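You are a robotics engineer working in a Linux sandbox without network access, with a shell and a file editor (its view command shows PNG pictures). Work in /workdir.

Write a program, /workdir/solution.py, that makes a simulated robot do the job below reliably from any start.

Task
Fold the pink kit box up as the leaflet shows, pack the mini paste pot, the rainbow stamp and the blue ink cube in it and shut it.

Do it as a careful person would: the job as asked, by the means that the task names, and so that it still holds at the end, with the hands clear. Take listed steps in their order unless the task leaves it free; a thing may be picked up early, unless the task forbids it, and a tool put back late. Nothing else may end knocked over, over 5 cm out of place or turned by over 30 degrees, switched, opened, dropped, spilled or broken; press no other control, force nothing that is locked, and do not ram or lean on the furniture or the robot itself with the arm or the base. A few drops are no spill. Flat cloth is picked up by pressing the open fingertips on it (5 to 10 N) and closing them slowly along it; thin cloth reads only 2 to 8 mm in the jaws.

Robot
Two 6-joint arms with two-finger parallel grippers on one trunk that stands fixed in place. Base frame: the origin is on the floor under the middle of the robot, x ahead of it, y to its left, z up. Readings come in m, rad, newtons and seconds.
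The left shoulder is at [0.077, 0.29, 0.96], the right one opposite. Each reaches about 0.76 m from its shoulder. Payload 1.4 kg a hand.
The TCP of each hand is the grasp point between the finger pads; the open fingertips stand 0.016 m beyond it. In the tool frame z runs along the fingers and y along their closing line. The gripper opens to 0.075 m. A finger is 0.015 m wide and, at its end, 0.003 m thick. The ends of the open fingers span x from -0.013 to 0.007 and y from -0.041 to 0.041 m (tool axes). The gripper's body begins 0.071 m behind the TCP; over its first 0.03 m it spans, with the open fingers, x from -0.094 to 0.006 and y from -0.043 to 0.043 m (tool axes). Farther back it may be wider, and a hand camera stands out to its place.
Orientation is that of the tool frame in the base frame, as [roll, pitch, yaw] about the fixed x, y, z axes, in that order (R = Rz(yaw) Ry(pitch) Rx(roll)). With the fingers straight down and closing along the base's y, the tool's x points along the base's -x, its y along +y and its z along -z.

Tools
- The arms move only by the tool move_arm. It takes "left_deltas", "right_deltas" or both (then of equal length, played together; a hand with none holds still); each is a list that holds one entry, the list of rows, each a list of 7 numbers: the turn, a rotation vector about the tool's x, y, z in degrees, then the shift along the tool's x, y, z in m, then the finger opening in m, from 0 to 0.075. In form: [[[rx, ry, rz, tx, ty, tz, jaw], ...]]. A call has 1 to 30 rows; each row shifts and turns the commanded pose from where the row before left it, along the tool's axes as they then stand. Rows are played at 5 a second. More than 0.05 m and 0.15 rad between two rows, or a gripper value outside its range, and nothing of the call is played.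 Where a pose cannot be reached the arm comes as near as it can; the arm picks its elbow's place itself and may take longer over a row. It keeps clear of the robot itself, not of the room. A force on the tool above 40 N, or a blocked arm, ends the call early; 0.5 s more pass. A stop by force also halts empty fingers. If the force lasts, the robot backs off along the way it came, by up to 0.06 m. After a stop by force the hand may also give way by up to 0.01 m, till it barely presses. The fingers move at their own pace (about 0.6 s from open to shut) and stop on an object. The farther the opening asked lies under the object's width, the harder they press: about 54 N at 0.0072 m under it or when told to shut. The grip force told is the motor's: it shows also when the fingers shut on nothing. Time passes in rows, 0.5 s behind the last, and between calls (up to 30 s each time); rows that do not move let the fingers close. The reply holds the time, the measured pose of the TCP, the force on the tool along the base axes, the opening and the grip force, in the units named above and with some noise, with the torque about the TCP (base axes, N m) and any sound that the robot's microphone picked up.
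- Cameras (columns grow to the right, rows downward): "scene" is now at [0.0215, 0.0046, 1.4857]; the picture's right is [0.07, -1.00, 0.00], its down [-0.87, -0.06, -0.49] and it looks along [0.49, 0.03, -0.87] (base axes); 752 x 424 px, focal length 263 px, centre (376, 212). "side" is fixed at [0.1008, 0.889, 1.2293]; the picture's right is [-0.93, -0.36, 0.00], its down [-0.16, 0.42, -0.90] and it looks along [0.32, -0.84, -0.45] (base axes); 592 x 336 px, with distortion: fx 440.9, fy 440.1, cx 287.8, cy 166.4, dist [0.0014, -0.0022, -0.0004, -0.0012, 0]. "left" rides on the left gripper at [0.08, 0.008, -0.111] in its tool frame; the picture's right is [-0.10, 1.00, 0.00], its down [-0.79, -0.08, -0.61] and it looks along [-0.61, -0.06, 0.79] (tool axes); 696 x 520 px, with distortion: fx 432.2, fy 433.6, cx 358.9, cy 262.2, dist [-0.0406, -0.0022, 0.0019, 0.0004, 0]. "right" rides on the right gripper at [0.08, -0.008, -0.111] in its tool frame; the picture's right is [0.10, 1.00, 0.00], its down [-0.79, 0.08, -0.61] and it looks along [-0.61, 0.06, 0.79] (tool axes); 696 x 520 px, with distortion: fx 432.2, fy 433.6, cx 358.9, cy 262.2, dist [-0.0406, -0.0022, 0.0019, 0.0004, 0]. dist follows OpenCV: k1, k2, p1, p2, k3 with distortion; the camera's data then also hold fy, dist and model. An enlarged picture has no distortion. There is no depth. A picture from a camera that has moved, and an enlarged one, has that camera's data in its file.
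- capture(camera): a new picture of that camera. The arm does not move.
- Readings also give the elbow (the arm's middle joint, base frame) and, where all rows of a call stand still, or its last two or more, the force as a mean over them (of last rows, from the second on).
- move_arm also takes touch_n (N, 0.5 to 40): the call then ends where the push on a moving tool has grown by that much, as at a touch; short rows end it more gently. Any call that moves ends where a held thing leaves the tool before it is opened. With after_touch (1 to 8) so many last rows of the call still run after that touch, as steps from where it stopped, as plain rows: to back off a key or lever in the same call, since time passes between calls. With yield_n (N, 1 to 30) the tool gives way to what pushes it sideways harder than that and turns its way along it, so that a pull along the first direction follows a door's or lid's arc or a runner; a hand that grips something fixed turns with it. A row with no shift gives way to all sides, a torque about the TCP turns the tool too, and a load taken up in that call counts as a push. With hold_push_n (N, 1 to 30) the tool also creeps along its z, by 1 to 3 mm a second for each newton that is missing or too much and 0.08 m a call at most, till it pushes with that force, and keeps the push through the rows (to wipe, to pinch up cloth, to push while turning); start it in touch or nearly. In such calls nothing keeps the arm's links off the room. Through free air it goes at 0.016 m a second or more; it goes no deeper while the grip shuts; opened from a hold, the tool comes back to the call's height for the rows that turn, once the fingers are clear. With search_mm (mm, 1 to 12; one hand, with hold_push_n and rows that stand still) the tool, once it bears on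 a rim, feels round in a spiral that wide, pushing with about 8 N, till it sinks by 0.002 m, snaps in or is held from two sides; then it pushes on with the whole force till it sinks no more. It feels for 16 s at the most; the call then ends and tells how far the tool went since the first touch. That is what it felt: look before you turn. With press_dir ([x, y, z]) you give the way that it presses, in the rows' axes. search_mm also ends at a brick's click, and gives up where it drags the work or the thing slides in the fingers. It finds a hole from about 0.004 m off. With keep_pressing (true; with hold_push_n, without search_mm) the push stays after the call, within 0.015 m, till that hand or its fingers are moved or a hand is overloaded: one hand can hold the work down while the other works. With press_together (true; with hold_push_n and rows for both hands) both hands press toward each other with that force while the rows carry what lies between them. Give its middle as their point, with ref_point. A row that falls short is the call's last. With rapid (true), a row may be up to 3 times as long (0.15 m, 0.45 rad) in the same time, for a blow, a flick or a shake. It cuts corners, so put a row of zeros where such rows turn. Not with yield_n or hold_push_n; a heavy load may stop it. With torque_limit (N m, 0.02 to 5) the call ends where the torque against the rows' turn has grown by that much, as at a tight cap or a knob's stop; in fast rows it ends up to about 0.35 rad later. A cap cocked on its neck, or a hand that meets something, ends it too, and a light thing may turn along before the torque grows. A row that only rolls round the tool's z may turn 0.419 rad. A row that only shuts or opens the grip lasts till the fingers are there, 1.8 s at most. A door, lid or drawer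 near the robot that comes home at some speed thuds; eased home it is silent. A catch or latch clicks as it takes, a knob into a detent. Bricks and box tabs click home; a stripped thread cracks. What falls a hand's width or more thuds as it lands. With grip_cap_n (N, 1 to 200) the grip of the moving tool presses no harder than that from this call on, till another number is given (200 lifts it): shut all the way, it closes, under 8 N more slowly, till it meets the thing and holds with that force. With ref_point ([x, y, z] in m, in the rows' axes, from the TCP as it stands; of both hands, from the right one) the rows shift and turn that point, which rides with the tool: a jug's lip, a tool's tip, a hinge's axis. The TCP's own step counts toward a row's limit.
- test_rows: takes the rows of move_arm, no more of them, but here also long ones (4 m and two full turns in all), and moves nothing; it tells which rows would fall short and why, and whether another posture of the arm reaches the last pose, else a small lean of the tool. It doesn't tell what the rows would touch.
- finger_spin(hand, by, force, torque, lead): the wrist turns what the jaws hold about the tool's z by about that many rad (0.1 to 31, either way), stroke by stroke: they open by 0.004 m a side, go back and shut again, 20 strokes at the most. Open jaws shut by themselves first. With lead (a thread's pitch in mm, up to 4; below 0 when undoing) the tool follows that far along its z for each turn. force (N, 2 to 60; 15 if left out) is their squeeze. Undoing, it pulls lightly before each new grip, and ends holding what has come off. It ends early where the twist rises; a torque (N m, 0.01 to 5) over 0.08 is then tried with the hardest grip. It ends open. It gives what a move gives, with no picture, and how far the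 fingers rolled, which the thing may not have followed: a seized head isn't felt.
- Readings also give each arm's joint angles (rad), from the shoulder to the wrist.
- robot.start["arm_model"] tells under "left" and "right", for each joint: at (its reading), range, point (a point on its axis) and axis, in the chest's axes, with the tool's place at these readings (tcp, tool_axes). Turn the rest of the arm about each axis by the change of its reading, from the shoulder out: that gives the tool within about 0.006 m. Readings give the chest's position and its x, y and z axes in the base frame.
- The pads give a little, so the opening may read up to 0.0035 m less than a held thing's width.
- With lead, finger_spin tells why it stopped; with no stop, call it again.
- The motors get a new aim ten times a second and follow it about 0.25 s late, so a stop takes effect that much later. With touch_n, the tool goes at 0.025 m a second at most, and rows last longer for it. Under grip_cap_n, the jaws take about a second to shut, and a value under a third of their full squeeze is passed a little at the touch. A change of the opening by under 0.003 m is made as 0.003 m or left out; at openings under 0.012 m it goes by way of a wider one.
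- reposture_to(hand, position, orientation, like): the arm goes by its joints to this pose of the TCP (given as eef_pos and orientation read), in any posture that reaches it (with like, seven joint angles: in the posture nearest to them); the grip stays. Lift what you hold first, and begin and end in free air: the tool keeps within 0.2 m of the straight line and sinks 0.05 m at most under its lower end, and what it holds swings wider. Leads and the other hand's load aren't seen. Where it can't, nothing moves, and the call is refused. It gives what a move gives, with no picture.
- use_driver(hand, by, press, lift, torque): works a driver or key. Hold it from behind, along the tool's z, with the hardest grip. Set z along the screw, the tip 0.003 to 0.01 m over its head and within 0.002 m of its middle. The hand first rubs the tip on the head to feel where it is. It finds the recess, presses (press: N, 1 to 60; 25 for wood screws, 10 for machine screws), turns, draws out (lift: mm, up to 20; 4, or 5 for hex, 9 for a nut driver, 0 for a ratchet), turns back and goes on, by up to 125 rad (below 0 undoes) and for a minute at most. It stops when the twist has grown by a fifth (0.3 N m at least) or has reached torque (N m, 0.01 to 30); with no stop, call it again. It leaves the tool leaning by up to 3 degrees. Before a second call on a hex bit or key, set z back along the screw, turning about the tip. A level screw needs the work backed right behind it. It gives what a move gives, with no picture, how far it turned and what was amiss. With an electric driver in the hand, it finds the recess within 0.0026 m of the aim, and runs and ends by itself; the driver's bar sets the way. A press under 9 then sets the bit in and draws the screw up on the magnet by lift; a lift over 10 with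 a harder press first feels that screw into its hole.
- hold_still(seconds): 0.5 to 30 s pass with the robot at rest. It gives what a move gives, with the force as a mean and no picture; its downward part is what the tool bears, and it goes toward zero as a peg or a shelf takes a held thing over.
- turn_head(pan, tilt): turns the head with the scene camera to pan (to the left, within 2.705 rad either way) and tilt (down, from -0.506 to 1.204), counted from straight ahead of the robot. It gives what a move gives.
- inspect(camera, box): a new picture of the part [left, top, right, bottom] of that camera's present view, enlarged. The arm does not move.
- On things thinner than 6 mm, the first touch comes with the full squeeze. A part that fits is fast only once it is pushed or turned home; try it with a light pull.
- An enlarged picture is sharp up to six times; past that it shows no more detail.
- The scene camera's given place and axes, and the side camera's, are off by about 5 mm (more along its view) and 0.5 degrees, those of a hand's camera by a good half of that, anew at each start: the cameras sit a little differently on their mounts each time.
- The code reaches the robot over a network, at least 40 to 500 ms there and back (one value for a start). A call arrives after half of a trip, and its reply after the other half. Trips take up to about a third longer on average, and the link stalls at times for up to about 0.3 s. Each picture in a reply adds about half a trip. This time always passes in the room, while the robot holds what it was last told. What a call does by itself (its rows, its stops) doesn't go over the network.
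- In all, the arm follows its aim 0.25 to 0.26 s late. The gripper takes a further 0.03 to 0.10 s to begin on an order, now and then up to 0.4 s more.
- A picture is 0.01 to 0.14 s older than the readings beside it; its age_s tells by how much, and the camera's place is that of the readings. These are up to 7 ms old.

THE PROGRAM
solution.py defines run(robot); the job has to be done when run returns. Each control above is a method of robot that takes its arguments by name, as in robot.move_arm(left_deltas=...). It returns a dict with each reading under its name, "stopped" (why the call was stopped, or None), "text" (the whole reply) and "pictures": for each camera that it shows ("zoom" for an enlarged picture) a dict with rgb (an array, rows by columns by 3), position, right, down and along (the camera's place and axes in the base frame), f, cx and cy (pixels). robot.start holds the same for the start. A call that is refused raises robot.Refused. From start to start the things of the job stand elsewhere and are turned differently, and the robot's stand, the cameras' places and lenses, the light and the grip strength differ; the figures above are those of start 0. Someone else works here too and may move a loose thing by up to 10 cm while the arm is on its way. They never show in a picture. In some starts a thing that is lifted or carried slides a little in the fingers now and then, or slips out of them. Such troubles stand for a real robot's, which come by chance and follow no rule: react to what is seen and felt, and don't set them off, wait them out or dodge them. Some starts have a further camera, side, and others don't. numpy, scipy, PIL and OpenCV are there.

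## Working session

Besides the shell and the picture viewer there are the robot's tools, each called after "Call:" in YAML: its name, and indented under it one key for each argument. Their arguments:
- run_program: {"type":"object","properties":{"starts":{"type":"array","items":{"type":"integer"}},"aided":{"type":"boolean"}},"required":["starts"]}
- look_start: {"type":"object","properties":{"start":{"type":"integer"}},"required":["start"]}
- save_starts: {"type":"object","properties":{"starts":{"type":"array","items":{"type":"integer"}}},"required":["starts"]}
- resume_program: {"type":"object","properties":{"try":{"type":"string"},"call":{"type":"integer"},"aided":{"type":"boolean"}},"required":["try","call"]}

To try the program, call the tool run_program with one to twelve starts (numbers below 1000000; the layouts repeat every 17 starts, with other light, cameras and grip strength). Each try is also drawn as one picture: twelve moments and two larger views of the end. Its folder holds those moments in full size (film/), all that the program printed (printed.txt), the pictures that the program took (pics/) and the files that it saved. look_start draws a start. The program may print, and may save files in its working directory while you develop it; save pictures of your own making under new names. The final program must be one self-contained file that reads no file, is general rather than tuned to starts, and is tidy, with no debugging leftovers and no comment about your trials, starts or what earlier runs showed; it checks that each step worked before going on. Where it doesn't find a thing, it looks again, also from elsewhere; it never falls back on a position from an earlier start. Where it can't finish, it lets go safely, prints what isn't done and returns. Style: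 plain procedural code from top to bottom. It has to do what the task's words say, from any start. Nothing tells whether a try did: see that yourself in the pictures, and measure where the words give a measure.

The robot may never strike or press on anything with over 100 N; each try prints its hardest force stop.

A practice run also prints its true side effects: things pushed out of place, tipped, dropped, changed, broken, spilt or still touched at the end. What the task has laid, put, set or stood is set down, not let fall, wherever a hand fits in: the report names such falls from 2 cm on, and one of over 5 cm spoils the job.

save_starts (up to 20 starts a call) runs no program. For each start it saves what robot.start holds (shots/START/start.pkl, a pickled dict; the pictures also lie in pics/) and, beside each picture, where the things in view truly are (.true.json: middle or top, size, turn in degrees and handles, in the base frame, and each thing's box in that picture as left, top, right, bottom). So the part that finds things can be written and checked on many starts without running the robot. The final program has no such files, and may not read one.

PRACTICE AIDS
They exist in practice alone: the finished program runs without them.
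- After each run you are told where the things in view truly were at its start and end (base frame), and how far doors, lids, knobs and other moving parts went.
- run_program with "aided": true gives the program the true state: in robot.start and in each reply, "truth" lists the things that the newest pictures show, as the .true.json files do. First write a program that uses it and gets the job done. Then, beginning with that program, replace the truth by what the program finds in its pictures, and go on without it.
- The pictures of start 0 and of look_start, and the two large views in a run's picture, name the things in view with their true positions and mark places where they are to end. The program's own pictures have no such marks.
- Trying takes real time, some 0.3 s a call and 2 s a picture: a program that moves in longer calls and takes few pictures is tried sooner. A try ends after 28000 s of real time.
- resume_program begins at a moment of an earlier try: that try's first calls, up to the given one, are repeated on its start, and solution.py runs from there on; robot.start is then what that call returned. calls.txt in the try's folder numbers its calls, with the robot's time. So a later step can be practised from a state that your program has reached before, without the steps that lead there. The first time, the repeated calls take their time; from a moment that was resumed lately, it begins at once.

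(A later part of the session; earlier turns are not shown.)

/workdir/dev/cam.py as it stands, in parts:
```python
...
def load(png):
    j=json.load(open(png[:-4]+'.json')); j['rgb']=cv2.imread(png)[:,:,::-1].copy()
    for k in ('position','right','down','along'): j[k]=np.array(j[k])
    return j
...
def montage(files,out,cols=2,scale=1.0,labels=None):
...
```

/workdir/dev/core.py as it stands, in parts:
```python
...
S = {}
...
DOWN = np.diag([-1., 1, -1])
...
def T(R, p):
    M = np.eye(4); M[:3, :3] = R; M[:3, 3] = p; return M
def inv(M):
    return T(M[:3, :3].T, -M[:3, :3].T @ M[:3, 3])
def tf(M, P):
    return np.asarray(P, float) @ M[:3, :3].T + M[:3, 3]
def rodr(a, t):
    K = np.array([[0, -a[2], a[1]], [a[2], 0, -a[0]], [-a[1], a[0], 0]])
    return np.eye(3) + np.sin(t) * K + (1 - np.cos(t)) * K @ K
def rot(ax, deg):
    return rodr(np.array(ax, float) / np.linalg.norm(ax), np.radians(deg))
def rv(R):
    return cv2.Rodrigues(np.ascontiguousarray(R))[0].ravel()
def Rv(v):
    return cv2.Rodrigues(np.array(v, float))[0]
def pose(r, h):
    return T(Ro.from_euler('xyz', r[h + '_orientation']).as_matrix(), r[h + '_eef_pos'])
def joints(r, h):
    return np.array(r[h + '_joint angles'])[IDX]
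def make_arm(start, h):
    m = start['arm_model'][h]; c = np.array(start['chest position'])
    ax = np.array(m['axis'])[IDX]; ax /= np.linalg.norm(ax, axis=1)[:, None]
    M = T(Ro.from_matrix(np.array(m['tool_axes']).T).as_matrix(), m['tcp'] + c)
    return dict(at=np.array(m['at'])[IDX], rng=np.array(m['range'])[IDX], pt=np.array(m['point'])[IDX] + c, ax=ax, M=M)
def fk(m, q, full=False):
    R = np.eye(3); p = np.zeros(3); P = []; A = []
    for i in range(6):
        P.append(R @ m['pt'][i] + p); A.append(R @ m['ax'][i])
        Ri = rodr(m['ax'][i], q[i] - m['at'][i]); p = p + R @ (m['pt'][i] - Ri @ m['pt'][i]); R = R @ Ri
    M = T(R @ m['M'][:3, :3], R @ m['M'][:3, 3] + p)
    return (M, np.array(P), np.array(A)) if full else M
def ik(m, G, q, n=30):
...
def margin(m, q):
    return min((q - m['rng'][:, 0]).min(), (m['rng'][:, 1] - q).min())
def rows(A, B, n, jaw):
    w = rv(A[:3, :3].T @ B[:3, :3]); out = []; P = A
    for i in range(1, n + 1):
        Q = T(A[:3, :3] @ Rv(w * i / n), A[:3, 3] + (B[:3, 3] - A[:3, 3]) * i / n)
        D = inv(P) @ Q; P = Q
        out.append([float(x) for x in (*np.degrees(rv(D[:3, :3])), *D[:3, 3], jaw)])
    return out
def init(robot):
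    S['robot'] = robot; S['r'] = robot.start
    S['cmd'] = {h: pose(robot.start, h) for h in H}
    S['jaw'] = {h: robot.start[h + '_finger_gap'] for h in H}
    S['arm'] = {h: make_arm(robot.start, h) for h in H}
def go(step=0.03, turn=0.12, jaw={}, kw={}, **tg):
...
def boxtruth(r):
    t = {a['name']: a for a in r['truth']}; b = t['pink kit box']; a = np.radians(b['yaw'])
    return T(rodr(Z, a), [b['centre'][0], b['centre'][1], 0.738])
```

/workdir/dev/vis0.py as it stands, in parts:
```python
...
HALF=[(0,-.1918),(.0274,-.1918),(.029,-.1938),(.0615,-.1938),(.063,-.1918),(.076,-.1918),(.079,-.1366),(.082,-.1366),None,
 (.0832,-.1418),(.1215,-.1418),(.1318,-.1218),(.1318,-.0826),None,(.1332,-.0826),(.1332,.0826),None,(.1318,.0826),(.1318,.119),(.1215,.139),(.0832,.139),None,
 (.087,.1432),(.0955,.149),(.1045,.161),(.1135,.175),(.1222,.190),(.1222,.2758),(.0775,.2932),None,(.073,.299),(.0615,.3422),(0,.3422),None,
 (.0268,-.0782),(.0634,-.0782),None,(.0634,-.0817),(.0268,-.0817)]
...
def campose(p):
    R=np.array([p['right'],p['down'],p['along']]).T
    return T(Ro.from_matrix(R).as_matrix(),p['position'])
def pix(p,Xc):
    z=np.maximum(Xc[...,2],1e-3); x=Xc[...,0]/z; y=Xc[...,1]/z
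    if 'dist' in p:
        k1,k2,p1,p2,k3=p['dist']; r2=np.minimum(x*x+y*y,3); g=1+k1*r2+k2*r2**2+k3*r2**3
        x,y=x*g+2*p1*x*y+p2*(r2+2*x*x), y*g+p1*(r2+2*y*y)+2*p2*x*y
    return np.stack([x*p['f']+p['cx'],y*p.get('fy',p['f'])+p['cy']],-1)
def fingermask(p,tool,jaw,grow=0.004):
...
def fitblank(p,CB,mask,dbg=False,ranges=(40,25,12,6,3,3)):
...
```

View /tmp/005_start5.png

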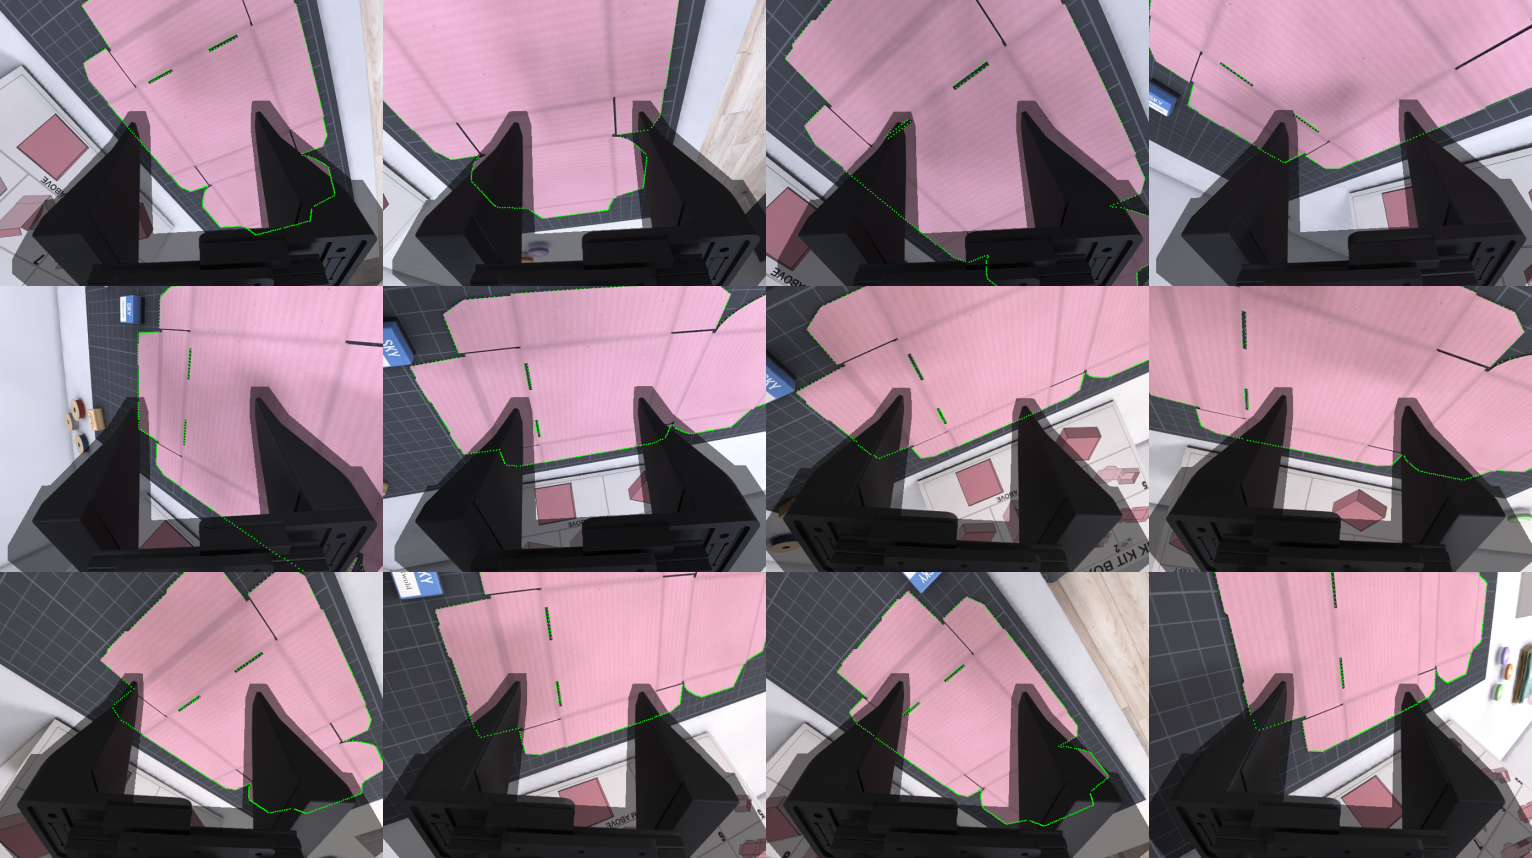

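```bash
cd /workdir; cat > /tmp/c2.py <<'E'
import sys; sys.path.insert(0,'dev')
from vis0 import *
def grav(m,q):
    M,P,A=fk(m,q,True)
    C=[(P[1]+P[2])/2,(P[2]+P[3])/2,(P[3]+P[4])/2,P[5],tf(M,[-0.04,0,-0.09])]; ms=[1.47,.98,.47,.4,.7]; first=[1,2,3,4,5]
    return np.array([sum(A[j]@np.cross(c-P[j],[0,0,-9.81*w]) for c,w,f in zip(C,ms,first) if f>=j) for j in range(6)])
for run in ('005_start5','005_start4'):
    st,res=pickle.load(open(f'runs/{run}/res.pkl','rb')); B0=boxtruth(st)
    for h in H:
        m=make_arm(st,h); D=[d for d in res if d['h']==h and d['n']>80]
        for d in D: d['g']=grav(m,d['q']); d['s']=np.tanh((d['qc']-d['q'])/0.003); d['mnt']=T(Ro.from_matrix(np.array([[-.098,.995,0],[-.787,-.077,-.612],[-.609,-.06,.791]] if h=='left' else [[.098,.995,0],[-.787,.077,-.612],[-.609,.06,.791]]).T).as_matrix(),[.08,.0075 if h=='left' else -.0075,-.1113])
        for mode in ('off','off+comp','off+comp+back','off+comp+back+scale'):
            def f(x):
                out=[]
                for d in D:
                    q=d['q']+x[:6]
                    if 'comp' in mode: q=q+x[18:24]*d['g']
                    if 'back' in mode: q=q+x[24:30]*d['s']+x[36:42]*np.tanh(d['g']/0.1)
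                    if 'scale' in mode: q=q+x[30:36]*(d['q']-D[0]['q'])
                    Cw=fk(m,q)@d['mnt']@T(Rv(x[6:9]),x[9:12]); Bw=B0@T(Rv([0,0,x[12]]),x[15:18])
                    E=inv(Cw)@Bw@inv(d['CB'])  # in cam frame
                    tip=tf(inv(d['mnt']),[0,0,0.016]); out.append(np.r_[(tf(E,tip)-tip)*1e3,np.degrees(rv(E[:3,:3]))*3])
                return np.array(out)
            o=least_squares(lambda x:np.r_[f(x).ravel(),x*10,x[15:18]*500],np.zeros(42),loss='soft_l1')
            e=f(o.x); print(run,h,mode,len(D),'rms tip mm',np.sqrt(np.median(e[:,:3]**2,0)).round(2)*1.48,'deg',(np.sqrt(np.median(e[:,3:]**2,0))/3*1.48).round(2))
            if mode in('off+comp','off+comp+back'):
                x=o.x; print('     off',np.degrees(x[:6]).round(2),'mount',np.degrees(x[6:9]).round(2),(x[9:12]*1e3).round(1),'box',np.degrees(x[12]).round(2),(x[15:18]*1e3).round(1),'\n     comp',np.degrees(x[18:24]).round(2),'back',np.degrees(x[24:30]).round(2),'gsign',np.degrees(x[36:42]).round(2))
        e=np.degrees([d['q']-d['qc'] for d in D]); mv=np.array([d['qc']-d['q0'] for d in D]); G=np.array([d['g'] for d in D])
        for j in range(6):
            A=np.c_[np.sign(mv[:,j]),np.ones(len(e)),G[:,j],np.sign(mv[:,j])*abs(G[:,j])]; c=np.linalg.lstsq(A,e[:,j],rcond=None)[0]; print('   servo',j,c.round(2),'res',np.median(abs(e[:,j]-A@c)).round(2),'g',G[:,j].mean().round(1),G[:,j].std().round(1),'max',abs(e[:,j]).max().round(1))
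E
python3 /tmp/c2.py
```

```text
005_start5 left off 30 rms tip mm [0.814  1.0508 0.6364] deg [0.21 0.14 0.21]
005_start5 left off+comp 30 rms tip mm [0.74   1.036  0.6216] deg [0.17 0.15 0.2 ]
     off [ 0.32 -0.91  0.49 -1.09  1.04  1.04] mount [ 0.08  0.67 -0.78] [-0.9 -1.2 -0.8] box 0.25 [ 2.3 -0.8  1.3] 
     comp [-0.    0.04  0.01  0.62  0.13  2.41] back [0. 0. 0. 0. 0. 0.] gsign [0. 0. 0. 0. 0. 0.]
005_start5 left off+comp+back 30 rms tip mm [0.6956 0.6956 0.444 ] deg [0.15 0.1  0.12]
     off [ 0.28 -0.24  0.1  -1.11  1.06  1.06] mount [ 0.07  0.67 -0.81] [-1.  -0.7 -1.8] box 0.36 [ 3.5 -1.   1.4] 
     comp [-0.    0.03  0.    0.2  -0.39 -0.02] back [-0.18 -0.07 -0.01 -0.01 -0.01 -0.02] gsign [ 0.   -0.24  0.1   0.14  0.15 -0.27]
005_start5 left off+comp+back+scale 30 rms tip mm [0.6956 0.7104 0.4736] deg [0.13 0.11 0.16]
   servo 0 [-0.24 -0.1   0.    0.  ] res 0.07 g 0.0 0.0 max 0.5
   servo 1 [-0.77 -0.55  0.04  0.  ] res 0.18 g 9.5 1.6 max 1.6
   servo 2 [ 1.04 -0.45  0.09 -0.29] res 0.3 g 4.9 0.3 max 1.6
   servo 3 [-0.57  0.17  0.19  0.6 ] res 0.3 g 0.1 0.3 max 1.4
   servo 4 [-0.38 -0.1   1.41  0.91] res 0.14 g -0.1 0.2 max 0.9
   servo 5 [-0.38 -0.08  2.68 -0.47] res 0.11 g 0.0 0.0 max 0.7
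005_start5 right off 30 rms tip mm [0.9916 1.0952 0.7696] deg [0.21 0.2  0.22]
005_start5 right off+comp 30 rms tip mm [1.0952 1.0804 0.7548] deg [0.18 0.2  0.23]
     off [-1.04  0.35 -0.39  1.42 -0.7  -0.45] mount [-0.28  0.34 -0.3 ] [ 0.3 -1.1 -2.3] box -0.06 [-2.2 -2.7  1. ] 
     comp [-0.   -0.01  0.16  0.29  0.16  2.12] back [0. 0. 0. 0. 0. 0.] gsign [0. 0. 0. 0. 0. 0.]
005_start5 right off+comp+back 30 rms tip mm [0.7104 0.7252 0.5328] deg [0.21 0.17 0.14]
     off [-0.98  0.38 -0.61  1.17 -0.68 -0.35] mount [-0.33  0.28 -0.22] [ 0.3 -0.6 -3.2] box -0.18 [-1.8 -2.   0.7] 
     comp [ 0.   -0.02  0.28 -0.04 -0.91 -0.03] back [-0.15 -0.14 -0.14 -0.11 -0.01 -0.1 ] gsign [ 0.    0.38 -0.61  0.31  0.27 -0.23]
005_start5 right off+comp+back+scale 30 rms tip mm [0.6956 0.8436 0.6068] deg [0.23 0.21 0.12]
   servo 0 [-0.29  0.04  0.    0.  ] res 0.06 g 0.0 0.0 max 0.5
   servo 1 [-1.28 -0.75  0.14  0.05] res 0.19 g 10.9 1.4 max 2.2
   servo 2 [ 3.27 -0.35 -0.11 -0.66] res 0.36 g 5.2 0.2 max 2.2
   servo 3 [-0.41  0.63 -0.01  0.25] res 0.3 g 0.4 0.3 max 1.7
   servo 4 [-0.38 -0.06  2.67  2.24] res 0.18 g -0.0 0.2 max 0.9
   servo 5 [-0.43 -0.2  -3.04 -1.86] res 0.16 g -0.0 0.0 max 1.1
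005_start4 left off 29 rms tip mm [0.9916 0.7844 0.8288] deg [0.26 0.23 0.17]
005_start4 left off+comp 29 rms tip mm [0.5772 1.1692 0.5772] deg [0.2  0.21 0.11]
     off [0.74 0.27 1.   0.45 3.27 0.73] mount [-0.24  0.27 -0.73] [ 2.1 -0.2  2.7] box -0.03 [-0.3  5.   0.5] 
     comp [ 0.   -0.04 -0.09  0.89 -0.11  1.75] back [0. 0. 0. 0. 0. 0.] gsign [0. 0. 0. 0. 0. 0.]
005_start4 left off+comp+back 29 rms tip mm [0.666  0.5772 0.3552] deg [0.14 0.21 0.14]
     off [0.68 0.24 0.51 0.55 3.27 0.72] mount [-0.26  0.24 -0.74] [2.  0.  2.3] box -0.02 [-0.3  4.4  0.7] 
     comp [ 0.   -0.04 -0.14  0.47 -0.95  0.06] back [-0.13 -0.05  0.01 -0.07 -0.03 -0.02] gsign [-0.    0.24  0.51  0.14  0.15  0.68]
005_start4 left off+comp+back+scale 29 rms tip mm [0.5328 0.6512 0.3848] deg [0.15 0.2  0.2 ]
   servo 0 [-0.21  0.07  0.    0.  ] res 0.08 g 0.0 0.0 max 0.7
   servo 1 [-1.19 -0.71  0.07  0.04] res 0.17 g 9.4 1.5 max 1.5
   servo 2 [ 5.02 -1.34  0.28 -1.07] res 0.29 g 4.9 0.3 max 1.2
   servo 3 [-0.25 -0.18  0.51 -0.51] res 0.22 g 0.1 0.3 max 1.3
   servo 4 [-0.56  0.   -0.49 -0.08] res 0.13 g -0.1 0.1 max 0.9
   servo 5 [-0.47  0.13  0.58 -8.71] res 0.14 g 0.0 0.0 max 1.1
005_start4 right off 30 rms tip mm [0.9472 1.1692 0.8288] deg [0.37 0.27 0.21]
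005_start4 right off+comp 30 rms tip mm [1.0952 1.1248 0.9028] deg [0.25 0.27 0.21]
     off [ 0.07 -1.07  1.65 -0.07  1.49  1.12] mount [ 0.11 -0.57  0.93] [ 3.3  0.4 -0.5] box -0.11 [-1.9 -0.1  1.6] 
     comp [-0.    0.04 -0.09  0.46  0.46  2.67] back [0. 0. 0. 0. 0. 0.] gsign [0. 0. 0. 0. 0. 0.]
005_start4 right off+comp+back 30 rms tip mm [0.8436 0.5476 0.4588] deg [0.26 0.26 0.12]
     off [ 0.06 -0.3   0.9  -0.31  1.51  1.14] mount [ 0.1  -0.59  0.95] [ 3.2  0.7 -1.7] box -0.13 [-1.9 -0.   1.1] 
     comp [ 0.    0.02 -0.13 -0.06  0.53  0.08] back [-0.15 -0.04 -0.09 -0.08 -0.02 -0.07] gsign [ 0.   -0.3   0.9   0.3  -0.05  0.86]
005_start4 right off+comp+back+scale 30 rms tip mm [0.8436 0.518  0.4736] deg [0.28 0.24 0.18]
   servo 0 [-0.15  0.    0.    0.  ] res 0.09 g 0.0 0.0 max 0.3
   servo 1 [-0.63  0.83 -0.1  -0.01] res 0.27 g 10.8 1.1 max 1.9
   servo 2 [-3.03  2.79 -0.45  0.45] res 0.32 g 5.2 0.2 max 2.3
   servo 3 [-0.6   0.04 -0.62 -0.4 ] res 0.22 g 0.3 0.3 max 1.4
   servo 4 [-0.23 -0.11  0.29 -0.46] res 0.26 g 0.1 0.2 max 0.8
   servo 5 [-0.4  -0.09 13.91 -0.56] res 0.1 g -0.0 0.0 max 0.9
```

```bash
cd /workdir
cat dev/core.py > solution.py; cat >> solution.py <<'E'
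def run(robot):
    init(robot); out = []
    go(left=T(DOWN, [0.42, 0.2, 0.85]), right=T(DOWN, [0.42, -0.2, 0.85]))
    q0 = {h: ik(S['arm'][h], S['cmd'][h], joints(S['r'], h))[0] for h in H}
    seq = list(np.arange(0, 3, .2)) + list(np.arange(3, -3, -.2)) + list(np.arange(-3, 3, .2)) + [3] * 4 + [0, 0, 3, 3, -3, -3, 0, 0, 1, 2, 3, 2, 1, 0, -1, -2, -3]
    sc = np.array([.4, 1, -1, 1, .6, .6])
    for a in seq:
        r = go(**{h: fk(S['arm'][h], q0[h] + np.radians(a) * sc) for h in H}, step=0.01)
        out.append([np.r_[a * sc, np.degrees(joints(r, h) - q0[h]), np.degrees(ik(S['arm'][h], pose(r, h), q0[h])[0] - q0[h]), r[h + '_force']] for h in H])
    pickle.dump(np.array(out), open('out.pkl', 'wb'))
E
```

```text
(no output)
```

Call:
run_program:
  starts: [5]
  aided: true

```text
start 5: the program ran to its end; ended at 95 s after 97 calls; force stops 0; side effects: none; picture: runs/006_start5/film.png
truly, at the start (base frame, m): pink kit box middle [0.432, 0.108, 0.739], turned 0.0 degrees; mini paste pot middle [0.266, -0.178, 0.749], turned -130.0 degrees; pink kit box inside top [0.432, 0.11, 0.74], turned 0.0 degrees; rainbow stamp middle [0.534, -0.234, 0.749], turned 17.0 degrees; blue ink cube middle [0.327, -0.089, 0.748], turned 0.0 degrees; pink kit box left side middle [0.325, 0.108, 0.739], turned to -0.0 degrees (shut 90.0, open 0.0); pink kit box left back ear middle [0.324, 0.218, 0.739], turned to 0.0 degrees (shut 90.0, open 0.0); pink kit box left front ear middle [0.325, -0.004, 0.739], turned to -0.0 degrees (shut 90.0, open 0.0); black project board middle [0.437, 0.12, 0.734], turned -90.0 degrees; pink kit box back wall middle [0.431, 0.219, 0.739], turned to -0.0 degrees (shut 90.0, open 0.0); pink kit box front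 wall middle [0.432, -0.002, 0.739], turned to -0.0 degrees (shut 90.0, open 0.0); pink kit box inner wall middle [0.432, -0.059, 0.739], turned to -0.0 degrees (shut 90.0, open 0.0); pink kit box left lid wing middle [0.332, 0.329, 0.739], turned to 0.0 degrees (shut 90.0, open 0.0); pink kit box wall top middle [0.432, -0.031, 0.739], turned to -0.0 degrees (shut 90.0, open 0.0); pink kit box right side middle [0.539, 0.109, 0.739], turned to -0.0 degrees (shut 90.0, open 0.0); pink kit box lid middle [0.431, 0.326, 0.739], turned to 0.0 degrees (shut 90.0, open 0.0)
truly, at the end (base frame, m): pink kit box middle [0.432, 0.108, 0.739], turned 0.0 degrees; mini paste pot middle [0.266, -0.178, 0.749], turned -130.0 degrees; pink kit box inside top [0.432, 0.11, 0.74], turned 0.0 degrees; rainbow stamp middle [0.534, -0.234, 0.749], turned 17.0 degrees; blue ink cube middle [0.327, -0.089, 0.748], turned 0.0 degrees; pink kit box back wall middle [0.431, 0.219, 0.739], turned to -0.0 degrees (shut 90.0, open 0.0); black project board middle [0.437, 0.12, 0.734], turned -90.0 degrees; pink kit box left back ear middle [0.324, 0.218, 0.739], turned to 0.0 degrees (shut 90.0, open 0.0); pink kit box right back ear middle [0.538, 0.219, 0.739], turned to 0.0 degrees (shut 90.0, open 0.0); pink kit box lid middle [0.431, 0.326, 0.739], turned to 0.0 degrees (shut 90.0, open 0.0); pink kit box left side middle [0.325, 0.108, 0.739], turned to -0.0 degrees (shut 90.0, open 0.0); pink kit box inner wall middle [0.432, -0.059, 0.739], turned to -0.0 degrees (shut 90.0, open 0.0); pink kit box left lid wing middle [0.332, 0.329, 0.739], turned to 0.0 degrees (shut 90.0, open 0.0); pink kit box right side middle [0.539, 0.109, 0.739], turned to -0.0 degrees (shut 90.0, open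 0.0); pink kit box right lid wing middle [0.529, 0.33, 0.739], turned to 0.0 degrees (shut 90.0, open 0.0); pink kit box wall top middle [0.432, -0.031, 0.739], turned to -0.0 degrees (shut 90.0, open 0.0)
truly, parts that move: pink kit box left side turns from 90 (shut) to 0 (open) degrees: -0 at the start, -0 to -0 on the way, -0 at the end; pink kit box left back ear turns from 90 (shut) to 0 (open) degrees: 0 at the start, 0 to 0 on the way, 0 at the end; pink kit box left front ear turns from 90 (shut) to 0 (open) degrees: -0 at the start, -0 to -0 on the way, -0 at the end; pink kit box back wall turns from 90 (shut) to 0 (open) degrees: -0 at the start, -0 to -0 on the way, -0 at the end; pink kit box front wall turns from 90 (shut) to 0 (open) degrees: -0 at the start, -0 to -0 on the way, -0 at the end; pink kit box inner wall turns from 90 (shut) to 0 (open) degrees: -0 at the start, -0 to -0 on the way, -0 at the end; pink kit box left lid wing turns from 90 (shut) to 0 (open) degrees: 0 at the start, 0 to 0 on the way, 0 at the end; pink kit box wall top turns from 90 (shut) to 0 (open) degrees: -0 at the start, -0 to -0 on the way, -0 at the end
```

```bash
cd /workdir; python3 -c "import matplotlib" ; cat > dev/plot.py <<'E'
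import numpy as np, cv2
COL=[(200,0,0),(0,0,220),(0,150,0),(0,140,200),(150,0,150),(80,80,80)]
def plot(series,title='',w=500,h=260):
    im=np.full((h,w,3),255,np.uint8)
    xs=np.concatenate([np.asarray(s[0],float) for s in series]); ys=np.concatenate([np.asarray(s[1],float) for s in series])
    x0,x1,y0,y1=xs.min(),xs.max()+1e-9,ys.min(),ys.max()+1e-9
    f=lambda x,y:(int(45+(x-x0)/(x1-x0)*(w-55)),int(h-20-(y-y0)/(y1-y0)*(h-40)))
    st=10**np.floor(np.log10((y1-y0)/2)); st*=1 if (y1-y0)/st<9 else 2
    for y in np.arange(np.ceil(y0/st)*st,y1,st):
        cv2.line(im,f(x0,y),f(x1,y),(225,225,225)); cv2.putText(im,'%.3g'%round(y,6),(2,f(x0,y)[1]+4),0,.35,(0,0,0))
    for x in np.linspace(x0,x1,5): cv2.putText(im,'%.3g'%x,(f(x,y0)[0]-10,h-5),0,.35,(0,0,0))
    for k,(x,y) in enumerate(series):
        P=np.array([f(a,b) for a,b in zip(x,y)]); cv2.polylines(im,[P],False,COL[k%6],1,cv2.LINE_AA)
        for p in P: cv2.circle(im,tuple(int(v) for v in p),1,COL[k%6],-1)
    cv2.putText(im,title,(50,13),0,.45,(0,0,0)); return im
E
python3 -c "
import sys; sys.path.insert(0,'dev')
from plot import *; import cam,pickle
o=pickle.load(open('runs/006_start5/out.pkl','rb')); t=np.arange(len(o))
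cam.montage([plot([(t,o[:,0,j]),(t,o[:,0,12+j]-o[:,0,j]),(t,o[:,1,12+j]-o[:,1,j])],'J%d cmd, err L, err R'%(j+1)) for j in range(6)]+[plot([(t,o[:,0,18+j]) for j in range(3)],'force')],'/tmp/a.png',3)
print(np.abs(o[:,:,6:12]-o[:,:,12:18]).mean(0))
"
```

```text
[[0.03268925 0.05335124 0.07603359 0.05270574 0.0385481  0.04043914]
 [0.03340594 0.04803002 0.07906741 0.06144631 0.04101108 0.03792394]]Traceback (most recent call last):
  File "<string>", line 1, in <module>
    import matplotlib
ModuleNotFoundError: No module named 'matplotlib'
```

View /tmp/a.png

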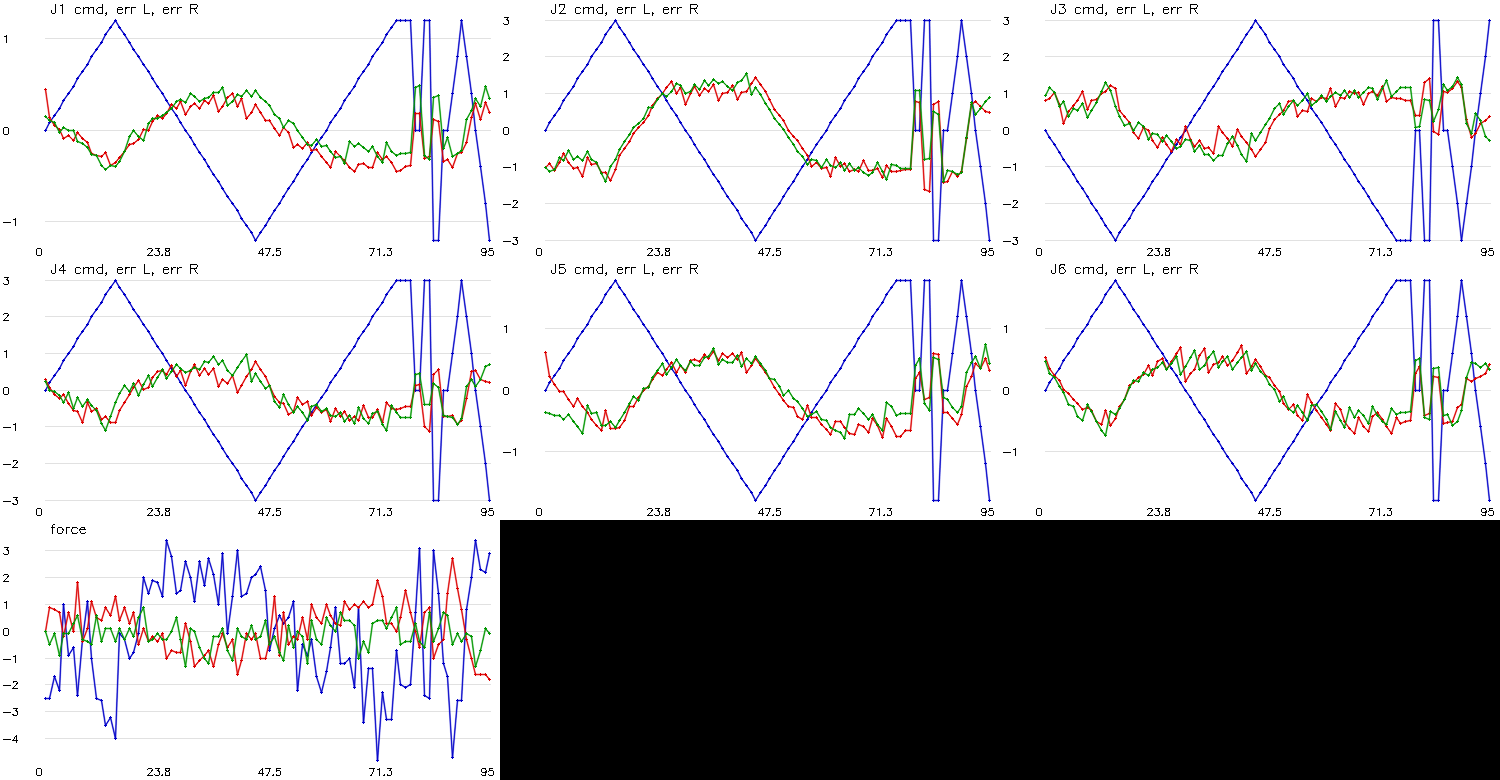

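```bash
cd /workdir; cat > /tmp/c3.py <<'E'
import sys; sys.path.insert(0,'dev')
from core import *
for run in ('005_start5','005_start4'):
    st,out=pickle.load(open(f'runs/{run}/out.pkl','rb'))
    for h in H:
        m=make_arm(st,h); E=[];TT=[]
        for o in out:
            if o['h']!=h: continue
            q=ik(m,pose(o['r'],h),o['qc'])[0]; M,P,A=fk(m,q,True); J=np.c_[np.cross(A,M[:3,3]-P),A].T
            TT.append(J.T@np.r_[o['r'][h+'_force'],o['r'][h+'_moment']]); E.append(q-o['qc'])
        E=np.array(E);TT=np.array(TT)
        print(run,h,[(np.polyfit(E[:,j],TT[:,j],1).round(2).tolist(),np.corrcoef(E[:,j],TT[:,j])[0,1].round(2)) for j in range(6)])
E
python3 /tmp/c3.py | sed 's/np.float64//g'
```

```text
005_start5 left [([-7.82, 0.04], (-0.1)), ([-8.15, 0.05], (-0.37)), ([54.43, -0.06], (0.71)), ([-19.89, 0.01], (-0.33)), ([3.0, -0.03], (0.2)), ([0.31, 0.02], (0.03))]
005_start5 right [([9.89, 0.2], (0.13)), ([-23.06, 0.33], (-0.61)), ([25.23, 0.08], (0.23)), ([-26.15, 0.12], (-0.24)), ([3.15, -0.05], (0.21)), ([0.19, -0.01], (0.01))]
005_start4 left [([23.63, -0.03], (0.4)), ([-13.87, -0.05], (-0.46)), ([63.48, -0.22], (0.69)), ([-11.09, -0.05], (-0.17)), ([1.1, -0.02], (0.14)), ([5.47, 0.03], (0.45))]
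005_start4 right [([34.09, 0.09], (0.26)), ([-9.44, 0.12], (-0.26)), ([49.4, -0.19], (0.66)), ([-35.11, 0.21], (-0.55)), ([2.04, -0.01], (0.17)), ([3.98, -0.01], (0.26))]
```

```bash
cd /workdir; cat > dev/ctl.py <<'E'
# ---- control -----------------------------------------------------------------
BAND = np.radians([0.28, 1.0, 0.75, 0.6, 0.5, 0.45])
TIP = np.array([0.001, 0, 0.016])
class Trouble(Exception):
    pass
def setup(robot):
    S.update(robot=robot, log=[])
    S['arm'] = {h: make_arm(robot.start, h) for h in H}
    for h in H:
        a = S['arm'][h]
        a.update(off=np.zeros(6), mount=np.eye(4), up=BAND.copy(), down=-BAND, jaw=min(0.075, robot.start[h + '_finger_gap']), q=joints(robot.start, h))
    take(robot.start)
    for h in H:
        a = S['arm'][h]; a['cmd'] = a['q'].copy(); a['aim'] = a['q'].copy()
def take(r):
    S['r'] = r
    for h in H:
        a = S['arm'][h]
        a['q'] = ik(a, pose(r, h), joints(r, h))[0]
def here(h):
    a = S['arm'][h]; return fk(a, a['q'] + a['off'])
def aim(h):
    a = S['arm'][h]; return fk(a, a['aim'] + a['off'])
def send(cmds, **kw):
    """cmds: hand -> list of (joint command, jaw)."""
    n = max(len(c) for c in cmds.values())
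    cmds = {h: c + [c[-1]] * (n - len(c)) for h, c in cmds.items()}
    out = {h: [] for h in cmds}; last = {h: S['arm'][h]['cmd'] for h in cmds}
    for k in range(n):
        cut = 1
        for h in cmds:
            D = inv(fk(S['arm'][h], last[h])) @ fk(S['arm'][h], cmds[h][k][0])
            cut = max(cut, int(np.linalg.norm(D[:3, 3]) / 0.047) + 1, int(np.linalg.norm(rv(D[:3, :3])) / 0.14) + 1)
        for h in cmds:
            out[h] += [(last[h] + (cmds[h][k][0] - last[h]) * i / cut, cmds[h][k][1]) for i in range(1, cut + 1)]
            last[h] = cmds[h][k][0]
    for i in range(0, len(out[h]), 30):
        args = {}
        for h in cmds:
            a = S['arm'][h]; P = fk(a, a['cmd']); rr = []
            for q, jaw in out[h][i:i + 30]:
                Q = fk(a, q); rr += rows(P, Q, 1, min(0.075, max(0.0, jaw))); P = Q
            args[h + '_deltas'] = [rr]; a['cmd'] = q; a['jaw'] = jaw
        r = S['robot'].move_arm(**args, **kw); take(r); S['calls'] = S.get('calls', 0) + 1
        if r['stopped'] or 'out of reach' in r['text']:
            raise Trouble(str(r['stopped']) + ' ' + ' '.join(l for l in r['text'].split('\n') if 'reach' in l))
    return r
def lead(a, path):
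    """Joint commands for a joint path, led by the friction lag."""
    mid, half = (a['up'] + a['down']) / 2, (a['up'] - a['down']) / 2
    s = np.clip((a['cmd'] - a['q'] - mid) / half, -1, 1); prev = a['q']; out = []
    for q in path:
        s = np.clip(s + (q - prev) / (0.12 * half), -1, 1); prev = q
        out.append(np.clip(q + mid + s * half, a['rng'][:, 0] + 0.004, a['rng'][:, 1] - 0.004))
    return out
def run_joints(paths, jaws={}, learn=False, **kw):
    cmds = {}
    for h, p in paths.items():
        a = S['arm'][h]; j = np.broadcast_to(jaws.get(h, a['jaw']), len(p))
        cmds[h] = list(zip(lead(a, p), j)); a['from'] = a['q']; a['aim'] = p[-1]
    r = send(cmds, **kw)
    if learn:
        for h, p in paths.items():
            a = S['arm'][h]; d = p[-1] - (p[-3] if len(p) > 2 else a['from']); e = np.clip(a['cmd'] - a['q'], -2.5 * BAND, 2.5 * BAND)
            a['up'] = np.where(d > BAND, a['up'] + 0.25 * (e - a['up']), a['up'])
            a['down'] = np.where(d < -BAND, a['down'] + 0.25 * (e - a['down']), a['down'])
            gap = np.maximum(0, BAND - (a['up'] - a['down'])) / 2; a['up'] = a['up'] + gap; a['down'] = a['down'] - gap
    return r
def between(A, B, t):
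    tip = tf(A, TIP) * (1 - t) + tf(B, TIP) * t; R = A[:3, :3] @ Rv(rv(A[:3, :3].T @ B[:3, :3]) * t)
    return T(R, tip - R @ TIP)
def line(step=0.01, turn=5, jaws={}, learn=False, kw={}, **ways):
    """Straight moves through poses; both hands keep in step from pose to pose."""
    ways = {h: [aim(h)] + (w if isinstance(w, list) else [w]) for h, w in ways.items()}
    n = max(len(w) for w in ways.values()); ways = {h: w + [w[-1]] * (n - len(w)) for h, w in ways.items()}
    paths = {h: [] for h in ways}; q = {h: S['arm'][h]['aim'] + S['arm'][h]['off'] for h in ways}
    for k in range(1, n):
        cut = max(max(1, int(np.ceil(np.linalg.norm(tf(w[k], TIP) - tf(w[k - 1], TIP)) / step - 1e-6)), int(np.ceil(np.degrees(np.linalg.norm(rv(w[k][:3, :3].T @ w[k - 1][:3, :3]))) / turn - 1e-6))) for w in ways.values())
        for i in range(1, cut + 1):
            for h, w in ways.items():
                a = S['arm'][h]; q[h], e = ik(a, between(w[k - 1], w[k], i / cut), q[h])
                if e > 1e-3 or margin(a, q[h] - a['off']) < 0: raise Trouble('%s hand cannot reach %s' % (h, np.degrees(q[h]).round()))
                paths[h].append(q[h] - a['off'])
    return run_joints(paths, jaws, learn, **kw)
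def solve(h, G, q=None):
    a = S['arm'][h]
    if q is None:
        d = tf(G, [-0.044, 0, -0.17]) - a['pt'][0]; yaw = np.arctan2(d[1], d[0]) * a['ax'][0][2]
        for roll in (0, 1.5, -1.5):
            q, e = ik(a, G, [yaw, 0.8, 1.8, 0.5, 1.57, roll])
            if e < 1e-4 and margin(a, q - a['off']) > 0: break
    else: q, e = ik(a, G, q)
    return q - a['off'], (margin(a, q - a['off']) if e < 1e-4 else -1)
def swing(jaws={}, **goals):
    paths = {}
    for h, G in goals.items():
        a = S['arm'][h]; q, m = solve(h, G) if np.ndim(G) == 2 else (G, 1)
        if m < 0: raise Trouble('%s hand cannot reach' % h)
        n = int(np.abs(q - a['aim']).max() / 0.08) + 1
        paths[h] = [a['aim'] + (q - a['aim']) * i / n for i in range(1, n + 1)]
    return run_joints(paths, jaws, True)
def miss(h):
    return tf(here(h), TIP) - tf(aim(h), TIP)
def settle(*hands, tol=0.0008, tries=6):
    for _ in range(tries):
        cmds = {}
        for h in hands:
            a = S['arm'][h]
            if np.linalg.norm(miss(h)) < tol: continue
            M, P, A = fk(a, a['q'] + a['off'], True); J = np.cross(A, tf(M, TIP) - P).T
            e = a['aim'] - a['q']; e = e + np.linalg.solve(J.T @ J + 0.003 * np.eye(6), J.T @ (-miss(h) - J @ e))
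            best = None
            for pick in ([0], [1], [2], [3], [4], [0, 1], [0, 2], [0, 3], [1, 4], [2, 4], [3, 4], [1, 2], [1, 3], [2, 3], [0, 1, 2], [0, 1, 3], [0, 2, 3], [1, 2, 4], [1, 3, 4], [2, 3, 4]):
                w = 0.03; d = np.zeros(6); e = a['aim'] - a['q']
                d[pick] = np.linalg.solve(J[:, pick].T @ J[:, pick] + w * w * np.eye(len(pick)), J[:, pick].T @ -miss(h) + w * w * e[pick])
                cost = np.sum((J @ d + miss(h)) ** 2) + w * w * np.sum((d - e) ** 2) + np.sum((np.linalg.norm(J[:, pick], axis=0) * 0.14 * BAND[pick]) ** 2)
                if best is None or cost < best[0]: best = cost, d
            d = best[1]; now = a['cmd'] - a['q']
            cmds[h] = [(a['q'] + d + np.where(d > 0, np.maximum(now, 0.9 * a['up']), np.where(d < 0, np.minimum(now, 0.9 * a['down']), 0.6 * now)), a['jaw'])]
        if not cmds: break
        send(cmds)
def tool(point, way, side, at=TIP):
    """Pose with tool point `at` on `point`, fingers along `way`, tool x as near `side` as may be."""
    z = np.array(way, float) / np.linalg.norm(way); x = np.array(side, float) - z * np.dot(side, z); x /= np.linalg.norm(x)
    R = np.array([x, np.cross(z, x), z]).T
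    return T(R, np.array(point) - R @ at)
def shift(M, d):
    return T(M[:3, :3], M[:3, 3] + d)
def snap(camera):
    r = S['robot'].capture(camera=camera); p = dict(r['pictures'][camera]); p['camera'] = camera; p['truth'] = r.get('truth'); S['calls'] = S.get('calls', 0) + 1
    p['q'] = {h: S['arm'][h]['q'].copy() for h in H}; p['gap'] = {h: S['r'][h + '_finger_gap'] for h in H}
    p['lag'] = {h: np.clip((S['arm'][h]['cmd'] - S['arm'][h]['q']) / BAND, -1, 1) for h in H}
    return p
def nominal_mount(h):
    s = 1 if h == 'left' else -1
    return T(Ro.from_matrix(np.array([[-.0975 * s, .995, 0], [-.787, -.077 * s, -.612], [-.609, -.06 * s, .791]]).T).as_matrix(), [.08, .0075 * s, -.1113])
def eye(p):
    h = p['camera']
    if h not in H: return campose(p)
    a = S['arm'][h]; return fk(a, p['q'][h] + a['off']) @ nominal_mount(h) @ a['mount']
E
cat > dev/cal0.py <<'E'
def hand_ok(G, B):
    pts = tf(G, [[0, .04, .016], [0, -.04, .016], [.1, 0, -.12], [-.1, .06, -.06], [-.1, -.06, -.06], [-0.044, 0, -0.2], [-0.12, 0, -0.2]])
    return pts[:, 2].min() > 0.80 and tf(inv(B), pts)[:, 0].max() < 0.2 and not ((pts[:, 0] < 0.17) & (pts[:, 2] < 0.97)).any()
def calibrate(B):
    park = {'left': T(DOWN, [0.2, 0.5, 0.98]), 'right': T(DOWN, [0.2, -0.42, 0.98])}
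    swing(**park); obs = []; rng = np.random.default_rng(0)
    for h in H:
        a = S['arm'][h]; C = []
        while len(C) < 60:
            R = rot([*rng.normal(size=2), 0], rng.uniform(0, 50)) @ rot(Z, rng.uniform(-130, 130)) @ DOWN
            d = R @ [-0.45, 0, 0.89]
            if d[2] > -0.75: continue
            G = T(R, tf(B, [rng.uniform(-.04, .04), rng.uniform(-.08, .06), 0]) - d * rng.uniform(0.24, 0.32) - R @ [0.08, 0, -0.111])
            if not hand_ok(G, B): continue
            q, m = solve(h, G)
            if m > 0.08: C.append(q)
        pick = [min(C, key=lambda q: np.linalg.norm(q - np.mean(C, 0)))]
        while len(pick) < 7: pick.append(max(C, key=lambda q: min(np.linalg.norm((q - p) * [2, 2, 2, 1.5, 1.5, 1]) for p in pick)))
        pick = pick[:1] + sorted(pick[1:], key=lambda q: q[5])
        for q in pick:
            swing(**{h: q}); p = snap(h)
            m = fingermask(dict(p), pose(S['r'], h), 0.075)
            CB, e, ok, d = fitblank(p, inv(eye(p)) @ B, m)
            if (abs(e) < 0.7).sum() > 80 and (abs(e) < 0.7).mean() > 0.75:
                obs.append((h, p['q'][h], CB, np.linalg.cholesky(np.linalg.inv(d['cov'] * 0.3 ** 2 + np.diag([0.003] * 3 + [0.0007 / 0.3] * 3) ** 2)).T)); B, e = fitcal(obs, B)
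        swing(**{h: park[h]})
    print('cal', len(obs), np.abs(e).mean().round(2), [np.degrees(S['arm'][h]['off']).round(1) for h in H], B[:3, 3])
    return B
def fitcal(obs, B):
    def f(x):
        Bw = T(rodr(Z, x[24]), x[25:28]) ; out = []
        for h, q, CB, W in obs:
            y = x[:12] if h == 'left' else x[12:24]
            E = inv(fk(S['arm'][h], q + y[:6]) @ nominal_mount(h) @ T(Rv(y[6:9]), y[9:12])) @ Bw @ inv(CB)
            out.append(W @ np.r_[rv(E[:3, :3]), E[:3, 3] / 0.3])
        return np.r_[np.concatenate(out), x[:24] / np.tile([0.012] * 3 + [0.03] * 3 + [0.008] * 3 + [0.002] * 3, 2), (x[27] - 0.738) / 0.003]
    o = least_squares(f, np.r_[np.zeros(24), np.arctan2(B[1, 0], B[0, 0]), B[:3, 3]], loss='soft_l1', f_scale=2); x = o.x
    for h, y in zip(H, (x[:12], x[12:24])):
        S['arm'][h]['off'] = y[:6]; S['arm'][h]['mount'] = T(Rv(y[6:9]), y[9:12])
    return T(rodr(Z, x[24]), x[25:28]), f(x)[:-25]
def angles(cam='scene'):
    p = snap(cam); t = p['truth']; b = [a for a in t if a['name'] == 'pink kit box']
    sh = lambda n: ''.join(w[0] if w not in ('lid','flap') else w for w in n.split()[3:])
    return ' '.join('%s=%.0f' % (sh(a['name']), a['now']) for a in sorted(t, key=lambda a: a['name']) if 'now' in a and abs(a['now']) > 0.5) + (' | box %s %s t%s' % (b[0]['centre'], b[0]['yaw'], b[0]['tilt']) if b else '')
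def zoom(cam, P, half):
    p = S['robot'].start['pictures'][cam]; Xc = tf(inv(campose(p)), P); u, v = pix(p, Xc)
    hh = half / Xc[2] * p['f']; h, w = p['rgb'].shape[:2]; hw = hh * w / h; S['calls'] = S.get('calls', 0) + 1
    return S['robot'].inspect(camera=cam, box=[int(max(0, u - hw)), int(max(0, v - hh)), int(min(w, u + hw)), int(min(h, v + hh))])
def save(name, **kw):
    pickle.dump(({k: v for k, v in S.items() if k != 'robot'}, S['robot'].start if 'start' not in S else S['start'], kw), open('/workdir/state/%s.pkl' % name, 'wb')); print('saved', name, 'at call', S['calls'])
def load(robot, name):
    s, st, kw = pickle.load(open('/workdir/state/%s.pkl' % name, 'rb')); S.update(s); S['robot'] = robot; S['start'] = st
    robot.start['pictures'] = st['pictures']
    return kw
E
mkdir -p state; cat > mk.sh <<'E'
#!/bin/bash
# usage: mk.sh < body
(cat dev/core.py; tail -n +2 dev/vis0.py; cat dev/ctl.py dev/cal0.py; cat) > solution.py; python3 -m py_compile solution.py
E
chmod +x mk.sh; ./mk.sh <<'E'
def run(robot):
    setup(robot); B = calibrate(boxtruth(robot.start)); save('s5cal', B=B)
    for p in ([0, 0, .03], [-.1, 0, .03], [-.1, .05, .02], [.1, .05, .02], [0.1, -.05, .01]):
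        G = tool(tf(B, p), -Z, -X)
        if p[0] == 0: swing(left=shift(G, [0, 0, .05]), jaws={'left': 0})
        line(left=G, learn=True); m = miss('left'); c = S['calls']; settle('left'); print((m * 1e3).round(1), (miss('left') * 1e3).round(1), S['calls'] - c)
    for z in (.006, .004, .002, 0, -.002, -.004, -.008, -.012, -.016):
        line(left=tool(tf(B, [0.1, -.05, z]), -Z, -X)); a = S['arm']['left']
        print(z, (tf(inv(B) @ here('left'), TIP) * 1e3).round(1), np.degrees(a['cmd'] - a['q']).round(1), robot.hold_still(seconds=1)['left_force'])
E
```

```text
(no output)
```

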